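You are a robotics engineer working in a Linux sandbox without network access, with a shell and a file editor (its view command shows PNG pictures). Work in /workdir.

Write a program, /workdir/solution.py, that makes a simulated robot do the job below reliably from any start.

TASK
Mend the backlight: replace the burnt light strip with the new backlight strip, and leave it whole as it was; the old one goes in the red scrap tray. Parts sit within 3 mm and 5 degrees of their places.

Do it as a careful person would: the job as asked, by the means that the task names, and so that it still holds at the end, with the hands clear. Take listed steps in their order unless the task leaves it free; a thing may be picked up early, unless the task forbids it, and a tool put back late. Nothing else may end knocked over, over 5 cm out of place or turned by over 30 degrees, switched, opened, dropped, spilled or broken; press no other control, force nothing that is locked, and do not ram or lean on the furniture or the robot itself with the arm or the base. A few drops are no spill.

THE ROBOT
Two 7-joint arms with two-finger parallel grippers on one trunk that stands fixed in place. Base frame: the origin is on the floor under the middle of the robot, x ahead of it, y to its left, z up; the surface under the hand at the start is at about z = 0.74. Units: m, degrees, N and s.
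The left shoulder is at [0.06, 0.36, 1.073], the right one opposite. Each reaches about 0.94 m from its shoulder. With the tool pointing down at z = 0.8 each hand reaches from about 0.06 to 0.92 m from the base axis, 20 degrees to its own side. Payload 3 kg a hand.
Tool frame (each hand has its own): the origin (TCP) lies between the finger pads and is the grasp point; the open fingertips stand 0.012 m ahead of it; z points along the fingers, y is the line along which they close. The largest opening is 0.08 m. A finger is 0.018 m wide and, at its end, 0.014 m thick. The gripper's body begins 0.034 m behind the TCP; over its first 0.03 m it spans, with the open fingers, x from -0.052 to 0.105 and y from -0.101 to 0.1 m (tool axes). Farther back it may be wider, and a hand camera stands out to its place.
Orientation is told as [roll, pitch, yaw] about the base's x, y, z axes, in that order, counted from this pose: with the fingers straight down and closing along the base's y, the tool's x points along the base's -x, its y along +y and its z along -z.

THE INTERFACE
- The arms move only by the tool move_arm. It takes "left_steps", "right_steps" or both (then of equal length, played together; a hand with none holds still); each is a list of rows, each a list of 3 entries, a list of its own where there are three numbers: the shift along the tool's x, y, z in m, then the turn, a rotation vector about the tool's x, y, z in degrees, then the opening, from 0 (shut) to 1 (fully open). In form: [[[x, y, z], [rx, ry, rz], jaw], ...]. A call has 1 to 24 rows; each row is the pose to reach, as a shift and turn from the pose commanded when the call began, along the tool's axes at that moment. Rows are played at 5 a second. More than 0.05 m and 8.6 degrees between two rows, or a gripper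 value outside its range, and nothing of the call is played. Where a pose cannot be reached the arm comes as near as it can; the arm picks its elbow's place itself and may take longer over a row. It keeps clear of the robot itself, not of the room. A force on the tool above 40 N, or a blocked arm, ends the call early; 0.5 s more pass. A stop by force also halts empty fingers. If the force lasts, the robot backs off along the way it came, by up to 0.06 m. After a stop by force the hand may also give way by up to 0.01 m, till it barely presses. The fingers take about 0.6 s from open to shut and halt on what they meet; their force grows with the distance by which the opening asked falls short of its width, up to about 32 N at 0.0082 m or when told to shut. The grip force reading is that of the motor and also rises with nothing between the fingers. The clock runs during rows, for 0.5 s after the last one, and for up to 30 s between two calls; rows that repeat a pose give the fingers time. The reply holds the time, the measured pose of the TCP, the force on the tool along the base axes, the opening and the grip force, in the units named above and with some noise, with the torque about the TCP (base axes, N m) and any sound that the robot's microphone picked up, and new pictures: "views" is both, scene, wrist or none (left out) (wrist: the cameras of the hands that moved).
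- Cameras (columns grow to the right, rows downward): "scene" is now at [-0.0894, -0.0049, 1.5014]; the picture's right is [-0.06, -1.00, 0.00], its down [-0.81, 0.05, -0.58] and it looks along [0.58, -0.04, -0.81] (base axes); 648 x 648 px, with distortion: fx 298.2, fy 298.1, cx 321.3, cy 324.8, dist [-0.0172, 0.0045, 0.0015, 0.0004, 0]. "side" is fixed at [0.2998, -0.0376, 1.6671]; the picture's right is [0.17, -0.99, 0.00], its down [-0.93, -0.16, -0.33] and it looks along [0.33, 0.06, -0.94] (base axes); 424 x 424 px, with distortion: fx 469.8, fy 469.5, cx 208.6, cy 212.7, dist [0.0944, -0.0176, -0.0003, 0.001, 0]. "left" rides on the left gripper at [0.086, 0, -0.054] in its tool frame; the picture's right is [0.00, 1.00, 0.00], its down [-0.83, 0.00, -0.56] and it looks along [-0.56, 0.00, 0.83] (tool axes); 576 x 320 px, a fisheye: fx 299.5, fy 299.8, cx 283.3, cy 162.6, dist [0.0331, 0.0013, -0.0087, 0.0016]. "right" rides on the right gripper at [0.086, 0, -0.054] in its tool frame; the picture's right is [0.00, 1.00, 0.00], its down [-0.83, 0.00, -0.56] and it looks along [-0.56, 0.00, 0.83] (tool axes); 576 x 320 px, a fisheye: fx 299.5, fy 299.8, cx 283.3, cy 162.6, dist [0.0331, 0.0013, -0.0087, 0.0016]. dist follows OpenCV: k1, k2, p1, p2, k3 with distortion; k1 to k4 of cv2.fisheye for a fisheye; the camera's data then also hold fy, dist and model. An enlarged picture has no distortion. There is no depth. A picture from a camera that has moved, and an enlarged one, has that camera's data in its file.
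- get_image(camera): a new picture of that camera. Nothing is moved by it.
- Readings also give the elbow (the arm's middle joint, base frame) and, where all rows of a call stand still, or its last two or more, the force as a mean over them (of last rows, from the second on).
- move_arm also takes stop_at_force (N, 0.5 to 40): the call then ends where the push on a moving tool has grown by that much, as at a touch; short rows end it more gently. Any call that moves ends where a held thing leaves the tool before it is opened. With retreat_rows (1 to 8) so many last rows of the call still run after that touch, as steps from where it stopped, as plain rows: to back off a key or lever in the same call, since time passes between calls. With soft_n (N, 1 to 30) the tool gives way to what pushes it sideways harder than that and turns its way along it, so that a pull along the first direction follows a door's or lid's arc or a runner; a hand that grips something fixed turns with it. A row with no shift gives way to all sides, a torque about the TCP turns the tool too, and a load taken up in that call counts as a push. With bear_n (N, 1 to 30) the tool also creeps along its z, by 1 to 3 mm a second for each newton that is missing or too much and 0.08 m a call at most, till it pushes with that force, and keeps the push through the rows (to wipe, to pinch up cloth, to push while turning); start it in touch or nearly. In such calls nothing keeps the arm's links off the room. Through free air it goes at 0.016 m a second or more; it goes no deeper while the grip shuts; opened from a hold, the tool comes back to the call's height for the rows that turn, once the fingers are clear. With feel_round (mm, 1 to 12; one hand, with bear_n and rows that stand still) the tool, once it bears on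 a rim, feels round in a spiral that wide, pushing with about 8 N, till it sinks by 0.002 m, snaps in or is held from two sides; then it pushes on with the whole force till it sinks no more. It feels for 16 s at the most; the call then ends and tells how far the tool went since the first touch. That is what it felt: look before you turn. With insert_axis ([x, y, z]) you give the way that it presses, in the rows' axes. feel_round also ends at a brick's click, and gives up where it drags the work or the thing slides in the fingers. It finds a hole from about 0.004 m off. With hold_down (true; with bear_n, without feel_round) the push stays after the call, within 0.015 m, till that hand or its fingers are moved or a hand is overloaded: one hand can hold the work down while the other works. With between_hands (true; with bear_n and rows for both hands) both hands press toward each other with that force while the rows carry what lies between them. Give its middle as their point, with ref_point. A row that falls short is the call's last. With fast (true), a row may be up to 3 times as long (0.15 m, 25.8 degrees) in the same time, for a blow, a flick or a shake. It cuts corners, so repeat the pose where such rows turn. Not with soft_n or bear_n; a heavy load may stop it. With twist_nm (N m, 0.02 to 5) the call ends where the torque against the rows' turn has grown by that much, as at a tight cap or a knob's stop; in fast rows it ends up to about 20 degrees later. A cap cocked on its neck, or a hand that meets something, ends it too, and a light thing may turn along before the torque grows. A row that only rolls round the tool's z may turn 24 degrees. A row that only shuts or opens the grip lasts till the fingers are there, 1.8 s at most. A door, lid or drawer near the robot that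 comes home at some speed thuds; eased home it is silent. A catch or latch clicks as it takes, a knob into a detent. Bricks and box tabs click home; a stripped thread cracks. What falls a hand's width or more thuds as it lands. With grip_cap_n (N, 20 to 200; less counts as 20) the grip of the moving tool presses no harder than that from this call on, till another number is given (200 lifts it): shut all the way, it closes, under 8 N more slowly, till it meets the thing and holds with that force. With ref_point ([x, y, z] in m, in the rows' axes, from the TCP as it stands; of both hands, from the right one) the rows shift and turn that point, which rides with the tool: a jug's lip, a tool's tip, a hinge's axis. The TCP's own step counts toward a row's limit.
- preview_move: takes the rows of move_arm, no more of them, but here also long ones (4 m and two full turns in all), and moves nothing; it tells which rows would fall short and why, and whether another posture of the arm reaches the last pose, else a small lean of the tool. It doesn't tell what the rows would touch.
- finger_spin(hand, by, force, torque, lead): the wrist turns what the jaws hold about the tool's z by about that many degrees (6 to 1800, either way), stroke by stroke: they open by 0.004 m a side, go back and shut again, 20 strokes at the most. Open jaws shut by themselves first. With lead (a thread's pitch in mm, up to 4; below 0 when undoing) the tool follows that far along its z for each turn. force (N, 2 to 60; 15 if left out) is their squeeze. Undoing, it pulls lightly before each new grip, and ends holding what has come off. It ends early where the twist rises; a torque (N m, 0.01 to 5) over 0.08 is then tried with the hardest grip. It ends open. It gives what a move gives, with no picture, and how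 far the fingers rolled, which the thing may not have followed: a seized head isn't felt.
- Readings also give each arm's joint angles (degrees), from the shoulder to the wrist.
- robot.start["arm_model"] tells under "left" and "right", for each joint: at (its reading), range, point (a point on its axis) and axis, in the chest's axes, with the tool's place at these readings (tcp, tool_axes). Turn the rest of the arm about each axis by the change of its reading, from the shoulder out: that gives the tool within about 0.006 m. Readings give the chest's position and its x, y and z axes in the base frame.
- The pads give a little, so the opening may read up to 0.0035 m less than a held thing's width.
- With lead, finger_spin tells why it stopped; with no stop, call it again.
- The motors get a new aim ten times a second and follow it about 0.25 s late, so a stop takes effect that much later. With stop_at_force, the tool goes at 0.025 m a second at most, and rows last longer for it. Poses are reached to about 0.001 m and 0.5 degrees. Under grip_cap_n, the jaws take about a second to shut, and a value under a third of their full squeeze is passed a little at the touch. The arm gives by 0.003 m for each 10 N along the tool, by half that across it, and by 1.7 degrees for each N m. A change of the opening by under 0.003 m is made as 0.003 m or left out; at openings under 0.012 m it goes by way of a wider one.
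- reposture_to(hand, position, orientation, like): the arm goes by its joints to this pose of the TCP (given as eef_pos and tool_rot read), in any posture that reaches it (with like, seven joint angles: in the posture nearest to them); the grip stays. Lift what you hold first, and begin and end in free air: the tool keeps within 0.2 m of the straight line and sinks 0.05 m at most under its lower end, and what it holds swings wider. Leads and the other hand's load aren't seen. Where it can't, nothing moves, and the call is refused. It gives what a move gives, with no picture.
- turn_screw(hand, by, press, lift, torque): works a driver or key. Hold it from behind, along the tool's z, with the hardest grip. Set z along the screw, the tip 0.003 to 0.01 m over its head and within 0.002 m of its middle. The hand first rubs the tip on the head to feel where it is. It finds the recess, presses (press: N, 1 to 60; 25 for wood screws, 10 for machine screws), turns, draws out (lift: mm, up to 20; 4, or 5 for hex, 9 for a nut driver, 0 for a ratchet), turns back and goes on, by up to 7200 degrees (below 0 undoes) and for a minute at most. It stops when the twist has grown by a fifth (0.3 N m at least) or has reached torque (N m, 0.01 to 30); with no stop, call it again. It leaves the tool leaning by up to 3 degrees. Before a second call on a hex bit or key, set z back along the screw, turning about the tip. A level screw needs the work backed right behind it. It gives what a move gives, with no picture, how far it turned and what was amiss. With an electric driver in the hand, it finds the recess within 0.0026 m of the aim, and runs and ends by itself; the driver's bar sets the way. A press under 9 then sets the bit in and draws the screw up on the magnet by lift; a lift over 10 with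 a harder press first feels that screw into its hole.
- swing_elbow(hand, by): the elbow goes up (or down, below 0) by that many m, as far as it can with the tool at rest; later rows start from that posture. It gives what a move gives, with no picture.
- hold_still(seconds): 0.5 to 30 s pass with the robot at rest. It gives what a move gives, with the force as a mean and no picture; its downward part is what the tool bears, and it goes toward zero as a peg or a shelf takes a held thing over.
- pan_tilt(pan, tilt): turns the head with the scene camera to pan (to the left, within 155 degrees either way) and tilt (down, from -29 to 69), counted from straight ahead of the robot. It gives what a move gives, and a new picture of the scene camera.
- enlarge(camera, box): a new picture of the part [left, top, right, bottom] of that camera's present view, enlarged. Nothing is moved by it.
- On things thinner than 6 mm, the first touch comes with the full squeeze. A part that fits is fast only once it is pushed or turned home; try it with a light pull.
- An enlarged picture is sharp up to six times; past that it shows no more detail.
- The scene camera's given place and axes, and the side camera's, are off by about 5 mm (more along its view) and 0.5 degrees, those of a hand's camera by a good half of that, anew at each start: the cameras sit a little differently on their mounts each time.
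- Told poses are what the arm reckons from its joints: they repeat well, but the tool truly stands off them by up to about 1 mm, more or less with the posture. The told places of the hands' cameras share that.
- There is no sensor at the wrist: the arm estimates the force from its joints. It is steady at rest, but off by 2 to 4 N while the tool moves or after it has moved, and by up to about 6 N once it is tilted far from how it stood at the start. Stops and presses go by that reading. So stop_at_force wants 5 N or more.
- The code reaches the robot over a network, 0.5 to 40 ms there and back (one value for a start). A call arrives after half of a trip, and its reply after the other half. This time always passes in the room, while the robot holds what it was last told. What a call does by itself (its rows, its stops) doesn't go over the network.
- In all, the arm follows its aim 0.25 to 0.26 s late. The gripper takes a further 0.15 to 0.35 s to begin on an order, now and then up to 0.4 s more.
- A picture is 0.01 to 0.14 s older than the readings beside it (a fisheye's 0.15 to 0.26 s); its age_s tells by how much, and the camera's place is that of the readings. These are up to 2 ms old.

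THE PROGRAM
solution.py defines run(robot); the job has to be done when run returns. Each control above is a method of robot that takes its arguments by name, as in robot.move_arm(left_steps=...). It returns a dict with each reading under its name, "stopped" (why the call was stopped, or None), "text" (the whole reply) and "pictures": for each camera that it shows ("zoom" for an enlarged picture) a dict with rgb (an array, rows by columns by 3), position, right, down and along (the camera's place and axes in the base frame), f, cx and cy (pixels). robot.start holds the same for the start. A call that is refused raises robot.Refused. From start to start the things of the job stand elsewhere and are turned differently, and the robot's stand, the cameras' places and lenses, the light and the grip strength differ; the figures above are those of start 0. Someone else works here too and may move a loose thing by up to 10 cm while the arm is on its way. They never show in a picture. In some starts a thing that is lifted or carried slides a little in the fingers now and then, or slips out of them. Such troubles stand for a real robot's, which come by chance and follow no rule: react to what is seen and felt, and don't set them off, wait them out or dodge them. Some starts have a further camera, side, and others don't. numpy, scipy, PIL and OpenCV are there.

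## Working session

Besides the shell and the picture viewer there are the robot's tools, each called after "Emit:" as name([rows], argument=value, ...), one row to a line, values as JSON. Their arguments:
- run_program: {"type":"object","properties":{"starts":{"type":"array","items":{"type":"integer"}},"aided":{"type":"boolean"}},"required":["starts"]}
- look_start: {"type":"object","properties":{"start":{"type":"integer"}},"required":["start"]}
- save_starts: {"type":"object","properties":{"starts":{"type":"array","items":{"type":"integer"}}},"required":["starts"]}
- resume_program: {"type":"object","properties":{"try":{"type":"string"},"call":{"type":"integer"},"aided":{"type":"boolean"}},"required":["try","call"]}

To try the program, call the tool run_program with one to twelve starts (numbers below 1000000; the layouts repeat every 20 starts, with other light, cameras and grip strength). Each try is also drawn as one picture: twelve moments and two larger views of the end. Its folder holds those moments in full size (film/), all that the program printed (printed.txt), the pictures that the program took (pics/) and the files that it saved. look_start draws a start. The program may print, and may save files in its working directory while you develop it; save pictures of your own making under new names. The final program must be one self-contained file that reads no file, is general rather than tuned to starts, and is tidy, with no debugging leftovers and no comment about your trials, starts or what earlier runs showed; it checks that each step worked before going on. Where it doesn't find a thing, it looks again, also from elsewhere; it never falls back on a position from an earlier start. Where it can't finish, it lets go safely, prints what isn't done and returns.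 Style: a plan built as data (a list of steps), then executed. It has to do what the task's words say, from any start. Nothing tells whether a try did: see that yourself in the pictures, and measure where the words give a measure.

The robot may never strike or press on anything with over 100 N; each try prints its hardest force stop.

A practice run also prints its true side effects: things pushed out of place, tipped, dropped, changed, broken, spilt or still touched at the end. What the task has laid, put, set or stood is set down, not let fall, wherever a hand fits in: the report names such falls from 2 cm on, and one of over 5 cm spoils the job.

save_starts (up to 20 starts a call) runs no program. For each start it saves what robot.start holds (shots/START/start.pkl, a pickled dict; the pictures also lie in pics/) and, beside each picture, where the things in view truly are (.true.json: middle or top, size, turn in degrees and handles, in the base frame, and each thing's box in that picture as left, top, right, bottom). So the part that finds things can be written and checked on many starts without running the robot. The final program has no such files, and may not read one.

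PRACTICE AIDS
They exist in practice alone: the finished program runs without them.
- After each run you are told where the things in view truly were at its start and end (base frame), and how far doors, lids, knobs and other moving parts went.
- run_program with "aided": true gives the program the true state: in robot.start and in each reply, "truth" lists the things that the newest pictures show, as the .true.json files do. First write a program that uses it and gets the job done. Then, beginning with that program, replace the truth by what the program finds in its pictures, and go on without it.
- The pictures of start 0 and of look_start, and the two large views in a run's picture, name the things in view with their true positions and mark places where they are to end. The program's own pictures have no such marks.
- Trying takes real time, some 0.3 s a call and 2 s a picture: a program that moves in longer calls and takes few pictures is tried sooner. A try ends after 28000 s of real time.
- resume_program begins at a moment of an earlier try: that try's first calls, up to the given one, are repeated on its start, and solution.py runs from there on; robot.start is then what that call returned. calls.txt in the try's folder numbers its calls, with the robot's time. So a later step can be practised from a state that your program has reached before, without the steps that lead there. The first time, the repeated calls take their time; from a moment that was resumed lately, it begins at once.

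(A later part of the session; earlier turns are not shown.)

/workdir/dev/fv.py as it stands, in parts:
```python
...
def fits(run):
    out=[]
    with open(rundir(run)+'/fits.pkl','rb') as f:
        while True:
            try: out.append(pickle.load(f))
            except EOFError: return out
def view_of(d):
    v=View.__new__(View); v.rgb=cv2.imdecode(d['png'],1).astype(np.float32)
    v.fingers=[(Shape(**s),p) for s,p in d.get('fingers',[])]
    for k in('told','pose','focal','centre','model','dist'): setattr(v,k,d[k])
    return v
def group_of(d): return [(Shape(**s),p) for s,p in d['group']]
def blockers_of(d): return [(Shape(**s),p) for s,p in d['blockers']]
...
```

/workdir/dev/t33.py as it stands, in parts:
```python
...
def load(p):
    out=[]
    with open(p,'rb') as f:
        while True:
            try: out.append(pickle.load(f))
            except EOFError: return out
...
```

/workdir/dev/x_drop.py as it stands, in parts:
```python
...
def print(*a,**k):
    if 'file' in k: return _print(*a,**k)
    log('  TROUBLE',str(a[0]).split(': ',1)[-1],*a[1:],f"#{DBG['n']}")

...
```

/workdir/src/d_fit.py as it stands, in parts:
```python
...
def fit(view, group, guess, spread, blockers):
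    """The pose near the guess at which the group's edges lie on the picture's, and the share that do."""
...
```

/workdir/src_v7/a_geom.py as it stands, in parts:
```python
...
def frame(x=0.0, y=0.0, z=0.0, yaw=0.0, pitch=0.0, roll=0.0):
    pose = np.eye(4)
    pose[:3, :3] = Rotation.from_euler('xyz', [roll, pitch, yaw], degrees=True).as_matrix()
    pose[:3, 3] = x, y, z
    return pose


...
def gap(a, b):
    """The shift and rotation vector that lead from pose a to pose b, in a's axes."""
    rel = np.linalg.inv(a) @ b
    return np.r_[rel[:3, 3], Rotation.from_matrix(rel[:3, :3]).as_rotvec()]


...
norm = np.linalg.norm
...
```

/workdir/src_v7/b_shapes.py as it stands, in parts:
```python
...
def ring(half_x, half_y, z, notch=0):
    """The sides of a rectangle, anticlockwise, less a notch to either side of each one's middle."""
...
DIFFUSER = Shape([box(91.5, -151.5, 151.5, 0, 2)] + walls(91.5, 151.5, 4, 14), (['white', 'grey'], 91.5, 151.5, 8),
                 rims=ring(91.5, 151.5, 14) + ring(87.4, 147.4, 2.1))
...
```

```bash
cd /workdir && cat dev/z_debug.py dev/x_drop.py dev/t51.py dev/sv.py dev/ed.py mkd.sh
```

```text
# ======================= practice instrumentation (not part of the final program) =======================
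import pickle, re, traceback, functools
def log(*a):
    with open('log.txt','a') as f: print(*a,file=f)
def sh(g): return '['+' '.join(f'{v:.1f}' for v in g[:3]*1e3)+' | '+' '.join(f'{v:.2f}' for v in g[3:]/DEG)+']'
DBG={'n':0,'truth':[],'job':None,'seen':{},'fits':0,'spots':0}
TN={'right rim bar':'short','left rim bar':'short','near rim bar':'long','far rim bar':'long','diffuser':'diffuser','left support pin':'pin','right support pin':'pin','burnt strip':'burnt','new strip':'new back','pan':'backlight pan','tray':'red scrap'}
def true_of(name,pose):
    ts=[t for t in DBG['truth'] if TN.get(name,name) in t['name']]
    if not ts: return None
    return min(ts,key=lambda t:0 if pose is None else norm(np.array(t['centre'][:2])-pose[:2,3]))
def tr(name,pose):
    t=true_of(name,pose)
    if not t or t.get('old'): return ''
    return f"T({(t['centre'][0]-pose[0,3])*1e3:.0f},{(t['centre'][1]-pose[1,3])*1e3:.0f},{(t['foot_top_z'][0]-pose[2,3])*1e3:.0f} yaw {(t['yaw']-yaw_of(pose)+45)%90-45:.0f} tilt {t['tilt']})"
_call=Link.call
def call(self,control,**a):
    DBG['n']+=1
    try: r=_call(self,control,**a)
    except self.robot.Refused as e: log('  REFUSED',control,a.get('hand'),a.get('position'),e); raise
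    if r.get('truth'):
        names={t['name'] for t in r['truth']}
        DBG['truth']=r['truth']+[dict(t,old=True) for t in (DBG['truth'] or self.robot.start.get('truth') or []) if t['name'] not in names]
        for t in r['truth']:
            if any(k in t['name'] for k in ('pan','red scrap','leaflet','cloth')):
                v=np.array(t['centre']); o=DBG['seen'].get(t['name'])
                if o is not None and norm(v-o)>0.0065: log('  ## MOVED',t['name'],np.round((v-o)*1e3),t.get('yaw'))
                DBG['seen'][t['name']]=v
    ex=[l for l in r['text'].split('\n') if not l.startswith(('left_','right_','clock','chest','head ')) and 'joints allow' not in l and 'stops so far' not in l and 'picture' not in l]
    ex=' | '.join(ex)
    if ex and control in('move_arm','reposture_to','hold_still','swing_elbow') and ('heard' in ex or control!='hold_still' and 'as much as was asked' not in ex): log(f"  #{DBG['n']} t={r['clock']}",ex[:260])
    with open('trace.txt','a') as f:
        g=self.readings; print(DBG['n'],g['clock'],control,*[(s[0],g[s+'_eef_pos'],g[s+'_tool_rot'],g[s+'_wrist_force'],g[s+'_gripper_width']) for s in ('left','right')],ex[:400],g['left_elbow'],g['right_elbow'],file=f)
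    return r
Link.call=call
def vdump(view):
    if not hasattr(view,'png'): view.png=cv2.imencode('.png',view.rgb.astype(np.uint8))[1]
    return dict(n=DBG['n'],png=view.png,told=view.pose,pose=view.pose,focal=view.focal,centre=view.centre,model=view.model,dist=view.dist,fingers=[(dict(boxes=s.boxes),p) for s,p in view.fingers],truth=DBG['truth'])
_fit=fit
def fit(view,group,guess,spread,blockers):
    pose,s=_fit(view,group,guess,spread,blockers); DBG['last']=(gap(guess,pose),s,len(Edges(view,group,pose,blockers).points),pose); DBG['fits']+=1
    with open('fits.pkl','ab') as f: pickle.dump(dict(vdump(view),group=[(dict(s.__dict__),p) for s,p in group],guess=guess,spread=spread,blockers=[(dict(boxes=s.boxes),p) for s,p in blockers],result=pose,support=s),f)
    if group[0][0] is TRAY: log('  tray',lastfit('tray'))
    return pose,s
_spot=spot
def spot(view,shape,near,blockers,reach=0.15):
    pose,s=_spot(view,shape,near,blockers,reach)
    name=[n for n,x in (('pan',PAN),('pan',OPEN_PAN),('tray',TRAY),('strip',STRIP),('long',LONG_BAR),('short',SHORT_BAR),('pin',CAP),('diffuser',DIFFUSER)) if x is shape][0]
    with open('spots.pkl','ab') as f: pickle.dump(dict(vdump(view),shape=dict(shape.__dict__),near=near,reach=reach,blockers=[(dict(boxes=s.boxes,patch=s.patch),p) for s,p in blockers],result=pose,score=s),f)
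    log(f"  spot {name} #{DBG['n']} p{DBG['spots']} s={s:.2f} {sh(gap(near,pose))} {tr(name,pose)}"); DBG['spots']+=1
    return pose,s
def wrap(name,after=None,before=None):
    f=getattr(Job,name)
    @functools.wraps(f)
    def g(self,*a,**k):
        if before: before(self,*a)
        r=f(self,*a,**k)
        if after: after(self,r,*a)
        return r
    setattr(Job,name,g)
def lastfit(n): g,s,c,p=DBG['last']; return f"#{DBG['n']} f{DBG['fits']-1} {sh(g)} s={s:.2f}/{c} {tr(n,p)}"
wrap('fit_pan',lambda j,r,arm,*a:log('  pan',arm.side[0],lastfit('pan')))
wrap('fit_part',lambda j,r,p,*a:p.in_hand is None and log('  held' if p.in_hand is not None else '  part',lastfit(p.name),f'w={p.arm.width*1e3:.1f}'))
wrap('calibrate_camera',lambda j,r,arm:log('  fix',sh(gap(np.eye(4),arm.fix)),'pan',np.round(j.pan[:3,3],4)))
wrap('carry_out',before=lambda j,n,a,*s:log(f"== {a.__name__} {getattr(s[0],'name',getattr(s[0],'side','')) if s else ''} #{DBG['n']} t={j.link.readings['clock']}"))
wrap('let_go',before=lambda j,p,q:log(f"  let go z={(j.place_of(p)[2,3]-j.board)*1e3:.1f}"))
wrap('check_hold',lambda j,r,p:log('  hold',f"#{DBG['n']} f{DBG['fits']-2}",sh(gap(np.eye(4),p.grip@p.in_hand)),tr(p.name,j.place_of(p)),f'w={p.arm.width*1e3:.1f}','ASKEW'*bool(p.astray)))
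wrap('find_burnt_strip',lambda j,r:log('  ROW',j.row))
wrap('track_down',lambda j,r,p:log('  GUESSES',p.name,[(np.round((inv(j.bench)@g)[:3,3]*1e3).astype(int).tolist(),round(yaw_of(g))) for g in r]))
_yellow=yellowness
def yellowness(*a):
    y=_yellow(*a); log(f'    yellow {y:.2f}'); return y
_peck=Job.peck
def peck(self,part,goal):
    arm=part.arm; touch=arm.touch
    def t(*a,**k):
        r=touch(*a,**k); log('  touch',sh(gap(goal,self.place_of(part))),f'F={arm.push:.0f}'); return r
    arm.touch=t
    try: r=_peck(self,part,goal)
    finally: del arm.touch
    log('  home' if r else '  miss',sh(gap(goal,self.place_of(part))),f'F={arm.push:.0f}'); return r
Job.peck=peck
_swing=Arm.swing
def swing(self,goal):
    _swing(self,goal); DBG.setdefault('sw'+self.side,[]).append((self.pose-goal)[:3,3]*1e3)
Arm.swing=swing
_pull=Job.pull_off
def pull(self,part):
    arm=part.arm; h=self.other(arm); f0=arm.push; z0=arm.pose[2,3]; rec=[]; mv=arm.move
    def move(*a,**k):
        rec.append((round(f0-arm.push),round(h.push),round(float(arm.pose[2,3]-z0)*1e3,1))); return mv(*a,**k)
    arm.move=move
    try: _pull(self,part)
    finally: del arm.move; log('  PULL',part.name,'max',max([r[0] for r in rec]+[0]),'last',rec[-2:],'n',len(rec))
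Job.pull_off=pull
_print=print
def print(*a,**k):
    if 'file' not in k: log('  TROUBLE',str(a[0]).split(': ',1)[-1],*a[1:],f"#{DBG['n']}")
    _print(*a,**k)
_run=run
def run(robot):
    try: _run(robot); log('END',robot.hold_still(seconds=.5)['clock'],[(np.round(np.mean(DBG[k],0),2),np.round(np.std(DBG[k],0),2)) for k in ('swleft','swright') if k in DBG])
    except Exception: log('CRASH',traceback.format_exc()[-900:])
_td=Job.track_down
def track_down(self,part):
    try: return _td(self,part)
    finally:
        t=true_of(part.name,part.pose)
        if t: log('  TRUE',part.name,np.round(apply(inv(self.bench),[*t['centre'][:2],t['foot_top_z'][0]])*1e3).astype(int).tolist(),'h',round((t['foot_top_z'][1]-t['foot_top_z'][0])*1e3),'yaw',t['yaw'],'tilt',t['tilt'],'old'*bool(t.get('old')))
Job.track_down=track_down
wrap('drag',lambda j,r,p,*q:log(f"  DRAG F={p.arm.push:.0f} to",np.round((inv(j.bench)@p.pose)[:3,3]*1e3).astype(int).tolist()))

_ends=ends_show
def ends_show(*a):
    r=_ends(*a)
    if not r: log('  TROUBLE ends do not show')
    return r

_mv=Arm.move; _gl=Arm.glide
def ev(*a):
    with open('moves.pkl','ab') as f: pickle.dump(a,f)
def mv(self,goal,speed=0.2,rest=0,bump=False,**o):
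    a=self.aim
    try: r=_mv(self,goal,speed,rest,bump,**o)
    except Trouble: ev(self.side,'lost',DBG['n'],a,self.aim,self.pose,speed,goal); raise
    ev(self.side,'move' if not r['stopped'] else 'touch' if 'stop_at_force' in o and 'the force on the tool' in r['stopped'] else 'lost',DBG['n'],a,self.aim,self.pose,speed,goal); return r
def gl(self,*a,**k):
    _gl(self,*a,**k); ev(self.side,'glide',DBG['n'],None,self.aim,self.pose,0,None)
Arm.move=mv; Arm.glide=gl
_sw2=Arm.swing
def sw2(self,goal):
    _sw2(self,goal); ev(self.side,'swing',DBG['n'],None,self.aim,self.pose,0,goal)
Arm.swing=sw2
_la=Link.lose_aims
def la(self):
    _la(self)
    for a in self.arms: ev(a.side,'reset',DBG['n'],None,a.aim,a.pose,0,None)
Link.lose_aims=la
wrap('feel_diffuser',lambda j,r,*a:log(f'  felt {(r-j.board)*1e3:.1f}'))
_stance=stance
def stance(view,patch,near):
    r=_stance(view,patch,near); p=frame(r[0],r[1],near[2,3]); t=true_of('pin',p) or {}
    with open('caps.pkl','ab') as f: pickle.dump(dict(vdump(view),near=near,result=r),f)
    if DBG.get('stn')!=DBG['n']: log(f"  {'cap' if r[2] is None and t.get('tilt',0)<20 else 'STANCE'} #{DBG['n']} tip {r[2]} {sh(gap(near,p))[:-18]}]",tr('pin',p),t.get('yaw'))
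    DBG['stn']=DBG['n']; return r
wrap('best_grip',lambda j,r,p:log('  GRIP',sh(gap(p.pose@p.grip,r)),f'low {j.lowest(p,r)*1e3:.1f}'))
wrap('take_stock',before=lambda j:log('  STOCK'))
wrap('tip_over',before=lambda j,c:log('  TIP',c.kind.leans,f"#{DBG['n']}"))
wrap('stand_up',before=lambda j,c:log('  STAND UP',f"#{DBG['n']}"),after=lambda j,r,c:log('  STOOD'))

# experiment: let carried parts fall at random moments, go on after failed steps
DROP=dict(p=.35,seed=5,only=('bar','strip','diff'),upto=None)
_take=Job.take_along
def take_along(self,part,at):
    was=part.astray and part.trail is not None and DBG.get('dropped') is part
    _take(self,part,at)
    if 'rng' not in DBG: DBG['rng']=np.random.default_rng([DROP['seed'],int(abs(sum(self.link.robot.start['pictures']['scene']['position']))*1e6)])
    rng=DBG['rng']; DBG['plan']=None
    if DBG.get('dropped') is not part and rng.random()<DROP['p'] and (not DROP['only'] or any(k in part.name for k in DROP['only'])):
        DBG['plan']=[part,rng.choice(['up','across','down'],p=[.3,.4,.3]),rng.uniform(0.15,1)]
Job.take_along=take_along
_bring=Job.bring
def bring(self,part,pose,speed=0.1):
    arm=part.arm; goal=pose@inv(part.in_hand); d=(goal-arm.aim)[:3,3]; pl=DBG.get('plan')
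    phase='across' if norm(d[:2])>0.03 else 'up' if d[2]>0.005 else 'down' if d[2]<-0.004 else None
    if not pl or pl[0] is not part or pl[1]!=phase: return _bring(self,part,pose,speed)
    DBG['plan']=None; DBG['dropped']=part
    way=gap(arm.aim,goal); count=int(np.ceil(max(norm(way[:3])*5/speed,norm(way[3:])/(8*DEG)))); k=int(np.ceil(count*pl[2]))
    arm.origin=arm.aim
    rows=[[(way[:3]*min(i/count,1)).tolist(),(way[3:]*min(i/count,1)/DEG).tolist(),0 if i<k else (part.kind.widths[1]+.006)/.08] for i in range(1,k+3)]
    self.link.call('move_arm',**{arm.side+'_steps':rows[-24:] if len(rows)<=24 else rows[:21]+[r[:2]+[rows[-1][2]] for r in rows[21:24]]})
    self.link.call('move_arm',**{arm.side+'_steps':[[[0,0,0],[0,0,0],0]]*2})
    self.link.lose_aims()
    log('  DROP',part.name,phase,f'{pl[2]:.2f}',np.round((inv(self.bench)@self.place_of(part))[:3,3]*1e3).astype(int).tolist(),round(yaw_of(self.place_of(part))),f"#{DBG['n']}")
    raise Trouble('dropped')
Job.bring=bring
_co=Job.carry_out
def carry_out(self,name,action,*a):
    DBG['dropped']=None
    if not _co(self,name,action,*a):
        log('  GAVE UP',name); DBG['plan']=None
        DBG['gave']=DBG.get('gave',0)+1
        if DBG['gave']>1 or any(k in name for k in ('take off','find the','calib','let go')): return False
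        _co(self,'let go',self.give_up)
    return True
Job.carry_out=carry_out

def print(*a,**k):
    if 'file' in k: return _print(*a,**k)
    log('  TROUBLE',str(a[0]).split(': ',1)[-1],*a[1:],f"#{DBG['n']}")

_plan=Job.plan
Job.plan=lambda self:_plan(self)[:DROP.get('upto',-5)]


wrap('roll_over',before=lambda j,p:log('  ROLL',p.name,f"#{DBG['n']}"))
import sys,pickle,glob,numpy as np
from multiprocessing import Pool
src=open('/workdir/dev/fv.py').read().split("def overlay")[0]; exec(src)
cv2.setNumThreads(1)
def one(d):
    out=[]
    with open(d+'/fits.pkl','rb') as f:
        k=-1
        while True:
            try: e=pickle.load(f); k+=1
            except EOFError: return out
            if not e['group'][0][0]['voids'] or abs(e['spread'][0]-.003)>1e-6: continue
            v=view_of(e); gr=group_of(e); bl=blockers_of(e)
            dif=[b for b in bl if len(b[0].boxes)==len(DIFFUSER.boxes) and abs(b[0].boxes[0][1][0]-.0915)<1e-5 and norm(gap(e['guess']@frame(z=.027),b[1])[:3])<.001]
            if not dif: continue
            p,s=fit(v,gr+[(DIFFUSER,frame(z=.027))],e['guess'],e['spread'],[b for b in bl if b is not dif[0]])
            t=[t for t in e['truth'] if 'backlight pan' in t['name'] and not t.get('old')]
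            T=(np.array(t[0]['centre'][:2])-p[:2,3])*1e3 if t else [np.nan]*2
            out.append((d[-11:],k,np.r_[len(gr),gap(e['result'],p)[[0,1,5]]*[1e3,1e3,57],e['support'],s,T]))
ds=[d for r in (29,33,34,38) for d in sorted(glob.glob(f'/workdir/runs/{r:03d}_*'))]
with Pool(2) as p: R=[r for x in p.map(one,ds,1) for r in x]
A=np.array([r[2] for r in R]); np.set_printoptions(precision=2,suppress=True,linewidth=200)
for c in range(1,6):
    B=A[A[:,0]==c]; print(c,len(B)); print(np.nanpercentile(B[:,1:],[2,50,98],axis=0))
for n,k,a in R:
    if abs(a[1:3]).max()>1 or a[5]<.75: print(n,k,a)
"""sv.py run p1 p2 ... : logged spots with the found patch drawn"""
import sys; sys.path.insert(0,'/workdir/dev')
from fv import *
def spots(run):
    out=[]
    with open(rundir(run)+'/spots.pkl','rb') as f:
        while True:
            try: out.append(pickle.load(f))
            except EOFError: return out
def draw(v,shape,pose,im,scale,col=(255,0,255)):
    _,hx,hy,h=shape.patch
    pts=np.concatenate([np.linspace(a,b,12) for a,b in zip([(hx,hy,h),(-hx,hy,h),(-hx,-hy,h),(hx,-hy,h)],[(-hx,hy,h),(-hx,-hy,h),(hx,-hy,h),(hx,hy,h)])])*MM
    cv2.polylines(im,[((v.project(apply(pose,pts))+.5)*scale*16-8).astype(np.int32)],True,col,1,cv2.LINE_AA,4)
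if __name__=='__main__':
    S=spots(sys.argv[1]); ims=[]; scale=1.2; cols=2
    for a in sys.argv[2:]:
        if '=' in a: exec(a); continue
        d=S[int(a)]; v=view_of(d); im=cv2.resize(v.rgb.astype(np.uint8),None,fx=scale,fy=scale,interpolation=cv2.INTER_CUBIC)
        draw(v,Shape(**d['shape']),d['result'],im,scale); cv2.putText(im,f"{a} {d['score']:.2f}",(5,18),0,.6,(255,255,0),1); ims.append(im)
    sheet(ims,cols)
def sub(f,a,b):
    f='/workdir/src/'+f; s=open(f).read(); assert s.count(a)==1,(f,a[:60],s.count(a)); open(f,'w').write(s.replace(a,b))
def between(f,a,b,new):
    """replace from the start of a up to (not including) b"""
    f='/workdir/src/'+f; s=open(f).read(); assert s.count(a)==1,(f,a,s.count(a)); i=s.index(a); j=s.index(b,i+1); open(f,'w').write(s[:i]+new+s[j:])
#!/bin/bash
cat /workdir/src/*.py /workdir/dev/z_debug.py "$@" > /workdir/solution.py; python -m pyflakes /workdir/solution.py 2>/dev/null; python -c "import sys; sys.path.insert(0,'/workdir'); import solution"
```

```bash
cd /workdir && cp -r src src_v8 && cat dev/fv.py && cat > dev/t52.py <<'E'
import sys,pickle,glob,numpy as np
from multiprocessing import Pool
src=open('/workdir/dev/fv.py').read().split("def overlay")[0]; exec(src)
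cv2.setNumThreads(1)
V=[replace(DIFFUSER,rims=ring(91.5,151.5,14)),replace(DIFFUSER,rims=ring(87.4,147.4,2.1))]
def one(d):
    out=[]
    with open(d+'/fits.pkl','rb') as f:
        k=-1
        while True:
            try: e=pickle.load(f); k+=1
            except EOFError: return out
            if not e['group'][0][0]['voids'] or abs(e['spread'][0]-.003)>1e-6: continue
            v=view_of(e); gr=group_of(e); bl=blockers_of(e)
            dif=[b for b in bl if len(b[0].boxes)==len(DIFFUSER.boxes) and abs(b[0].boxes[0][1][0]-.0915)<1e-5 and norm(gap(e['guess']@frame(z=.027),b[1])[:3])<.001]
            if not dif: continue
            row=[len(gr),e['support']]
            for S in V:
                p,s=fit(v,gr+[(S,frame(z=.027))],e['guess'],e['spread'],[b for b in bl if b is not dif[0]])
                row+=[*gap(e['result'],p)[[0,1,5]]*[1e3,1e3,57],s]
            out.append((d[-11:],k,np.array(row)))
ds=[d for r in (29,33,34,38) for d in sorted(glob.glob(f'/workdir/runs/{r:03d}_*'))]
with Pool(2) as p: R=[r for x in p.map(one,ds,1) for r in x]
A=np.array([r[2] for r in R]); np.set_printoptions(precision=2,suppress=True,linewidth=200)
for c in range(1,6):
    B=A[A[:,0]==c]; print(c,len(B)); print(np.nanpercentile(B[:,1:],[2,50,98],axis=0))
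for n,k,a in R:
    if abs(a[[2,3,6,7]]).max()>1 or a[[5,9]].max()<.75: print(n,k,a)
E
time python dev/t52.py
```

```text
"""fv.py run f1 f2 ... : overlay of logged fits"""
import sys,glob,pickle,numpy as np,cv2
sys.path.insert(0,'/workdir/dev')
G={}
exec(''.join(open(f).read() for f in sorted(glob.glob('/workdir/src/*.py'))),G); globals().update(G)
def rundir(run):
    r,_,st=str(run).partition(':'); return glob.glob(f'/workdir/runs/{int(r):03d}_start{st or chr(42)}')[0]
def fits(run):
    out=[]
    with open(rundir(run)+'/fits.pkl','rb') as f:
        while True:
            try: out.append(pickle.load(f))
            except EOFError: return out
def view_of(d):
    v=View.__new__(View); v.rgb=cv2.imdecode(d['png'],1).astype(np.float32)
    v.fingers=[(Shape(**s),p) for s,p in d.get('fingers',[])]
    for k in('told','pose','focal','centre','model','dist'): setattr(v,k,d[k])
    return v
def group_of(d): return [(Shape(**s),p) for s,p in d['group']]
def blockers_of(d): return [(Shape(**s),p) for s,p in d['blockers']]
def overlay(v,items,box=None,scale=2,gain=1.0):
    im=np.clip(255*(v.rgb/255)**(1/gain),0,255).astype(np.uint8)
    if box is None: box=(0,0,im.shape[1],im.shape[0])
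    im=cv2.resize(im[box[1]:box[3],box[0]:box[2]],None,fx=scale,fy=scale,interpolation=cv2.INTER_CUBIC)
    for group,pose,bl in items:
        e=Edges(v,group,pose,bl); px=e.runs[:,4].copy(); e.match(1.5); ok=(e.weights>0.4)&(abs(e.misses(pose))<1)
        for p,o in zip(px,ok):
            q=((p-box[:2]+.5)*scale-.5)*16
            cv2.circle(im,(int(q[0]),int(q[1])),24,(0,255,0) if o else (255,0,0),-1,cv2.LINE_AA,4)
    return im
def sheet(ims,cols):
    h=max(i.shape[0] for i in ims); w=max(i.shape[1] for i in ims); rows=-(-len(ims)//cols)
    S=np.zeros((rows*h,cols*w,3),np.uint8)
    for k,i in enumerate(ims): S[k//cols*h:k//cols*h+i.shape[0],k%cols*w:k%cols*w+i.shape[1]]=i
    cv2.imwrite('/workdir/v/a.png',S[...,::-1])
def sh(g): return '['+' '.join(f'{v:.1f}' for v in g[:3]*1e3)+' | '+' '.join(f'{v:.2f}' for v in g[3:]/DEG)+']'
if __name__=='__main__':
    F=fits(sys.argv[1]); ims=[]; box=None; scale=1.2; cols=2; gain=1
    for a in sys.argv[2:]:
        if '=' in a: exec(a); continue
        ds=[F[int(k)] for k in a.split('+')]
        im=overlay(view_of(ds[0]),[(group_of(d),d['result'],blockers_of(d)) for d in ds],box,scale,gain)
        cv2.putText(im,a,(4,16),0,.5,(255,255,0),1); ims.append(im)
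    sheet(ims,cols)
1 74
[[ 0.85 -0.12 -3.51 -0.12  0.84 -0.03 -5.91 -0.04  0.61]
 [ 0.99  0.06  0.01 -0.01  0.93  0.01  0.   -0.    0.66]
 [ 1.    0.39  0.52  0.05  0.98  0.07  3.57  0.03  0.74]]
2 60
[[ 0.86 -0.25 -0.29 -0.07  0.87 -0.25 -4.7  -0.05  0.64]
 [ 0.98  0.06  0.13 -0.01  0.94  0.04  0.01 -0.    0.7 ]
 [ 1.    0.32  0.52  0.21  1.    0.07  0.69  0.2   0.88]]
3 63
[[ 0.86 -0.03 -0.34 -0.04  0.87 -0.02 -6.12 -0.04  0.79]
 [ 0.95  0.01  0.09 -0.    0.96  0.01 -0.01 -0.    0.87]
 [ 1.    0.02  0.53  0.03  1.    0.08  3.76  0.06  0.92]]
4 62
[[ 0.93 -0.02 -0.08 -0.02  0.92 -0.03 -0.03 -0.08  0.85]
 [ 0.97  0.01  0.03 -0.01  0.97  0.01  0.04 -0.01  0.94]
 [ 0.99  0.02  0.54  0.01  1.    0.11  0.09  0.02  1.  ]]
5 108
[[ 0.91 -0.01 -0.01 -0.    0.91 -0.02 -0.04 -0.02  0.91]
 [ 0.97  0.   -0.    0.    0.97  0.01  0.03 -0.    0.97]
 [ 1.    0.    0.01  0.01  1.    0.03  0.05  0.01  0.99]]
033_start31 20 [ 3.    0.91  0.02 -0.09  0.01  0.93  0.02 -6.11 -0.    0.81]
033_start31 30 [ 1.    0.92  0.09  0.03  0.    0.91 -0.01 -5.87  0.04  0.63]
033_start34 20 [ 3.    0.92  0.02  0.11 -0.    0.91  0.01 -5.73 -0.    0.81]
033_start34 32 [ 2.    0.94 -0.04  0.19 -0.04  0.9   0.03 -5.78 -0.02  0.67]
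033_start37 25 [ 2.    1.    0.02  0.4  -0.    0.98 -0.01 -5.7  -0.04  0.68]
033_start38 20 [ 3.    0.89  0.01  0.17 -0.02  0.9  -0.   -5.83 -0.06  0.81]
033_start38 30 [ 1.    0.91  0.16  0.04 -0.    0.88 -0.03 -5.98 -0.    0.63]
033_start40 68 [ 1.    0.34  3.45 -0.    0.02  0.16  0.    0.02 -0.    0.15]
/034_start0 4 [ 5.    0.73 -0.01 -0.02  0.    0.74  0.    0.    0.    0.74]
/034_start2 148 [ 1.    0.99 -0.08 -3.43 -0.06  0.88 -0.01 -0.09  0.    0.69]
/034_start2 184 [ 1.    1.   -0.09 -3.49 -0.06  0.91  0.01 -0.08 -0.01  0.71]
/034_start2 200 [ 1.    1.   -0.1  -3.47 -0.06  0.9  -0.01 -0.08 -0.01  0.69]
/034_start2 209 [ 1.    1.   -0.09 -3.45 -0.06  0.91 -0.   -0.08 -0.01  0.69]
/034_start2 219 [ 1.    0.99 -0.11 -3.47 -0.06  0.92 -0.   -0.08 -0.01  0.69]
/034_start2 228 [ 1.    0.99 -0.12 -3.5  -0.07  0.93  0.01 -0.06 -0.02  0.73]
/034_start2 230 [ 1.    0.99 -0.11 -3.47 -0.07  0.92  0.01 -0.07 -0.01  0.69]
/034_start3 27 [ 3.    0.91 -0.03  0.02 -0.02  0.9   0.02  3.43  0.01  0.84]
/034_start3 98 [ 1.    0.99  0.19  0.25  0.01  0.97  0.05 -5.65 -0.03  0.61]
/034_start3 228 [ 1.    0.86  0.06  0.02 -0.08  0.9   0.02  3.41  0.    0.73]
/034_start3 237 [ 1.    1.    0.07 -0.06 -0.05  0.92  0.05  3.35  0.    0.75]
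/034_start3 257 [ 1.    1.    0.07 -0.07 -0.06  0.9   0.05  3.34  0.    0.72]
/034_start3 283 [ 1.    1.    0.09 -0.06 -0.06  0.94  0.05  3.35  0.    0.72]
/034_start3 293 [ 1.    0.97  0.08 -0.05 -0.07  0.9   0.05  3.35  0.    0.73]
/034_start3 319 [ 1.    1.    0.32  0.52 -0.12  0.89  0.07  3.96  0.03  0.69]
/034_start3 321 [ 1.    0.99  0.29 -3.49 -0.13  0.86  0.06 -0.03 -0.    0.7 ]
/034_start3 330 [ 1.    0.97  0.31 -3.53 -0.12  0.87  0.07 -0.05  0.01  0.73]
/034_start3 344 [ 3.    0.95 -0.    0.42 -0.02  0.9   0.09  3.75  0.06  0.93]
/034_start3 353 [ 3.    0.94 -0.02  0.45 -0.04  0.86  0.06  3.76  0.04  0.92]
/034_start4 20 [ 3.    0.87  0.02 -0.02  0.03  0.91 -0.   -6.13 -0.01  0.82]
/034_start5 30 [ 1.    0.9  -0.02  0.1  -0.02  0.91  0.04  3.7  -0.02  0.71]
/034_start6 34 [ 3.    0.9   0.02  0.52 -0.02  0.9  -0.01 -5.27 -0.04  0.81]
/034_start6 51 [ 1.    0.96  0.11  0.46  0.    0.96 -0.01 -5.41 -0.01  0.64]
/034_start9 27 [ 3.    0.96  0.02  0.12 -0.01  0.97  0.   -5.63 -0.02  0.83]
/038_start0 65 [ 3.    0.9   0.01  0.16 -0.01  0.92 -0.01 -6.05 -0.02  0.83]
038_start11 77 [ 3.    0.86  0.03  0.12 -0.    0.88  0.03 -5.91 -0.    0.8 ]
038_start13 189 [ 3.    0.98  0.01 -0.26  0.01  0.99  0.09 -3.79 -0.03  0.86]
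038_start16 60 [ 3.    0.9   0.02 -0.09  0.01  0.92  0.   -6.49 -0.01  0.83]
/038_start2 60 [ 3.    0.94 -0.01  0.43 -0.04  0.9   0.03  3.97  0.01  0.87]
/038_start5 155 [ 1.    0.99  0.05 -3.51 -0.01  0.92  0.04 -0.06  0.02  0.76]
/038_start5 162 [ 2.    0.99  0.27  0.04 -0.04  0.99  0.09  3.52  0.03  0.7 ]
/038_start5 199 [ 4.    0.95 -0.01 -0.09  0.    0.95  0.08  3.28  0.03  0.93]
/038_start9 60 [ 3.    0.95  0.02  0.2  -0.01  0.96  0.01 -5.51 -0.02  0.83]
/038_start9 184 [ 1.    1.    0.07 -0.04  0.03  0.98  0.03 -5.95 -0.01  0.61]
real	1m27.212s
user	2m49.203s
sys	0m2.555s
```

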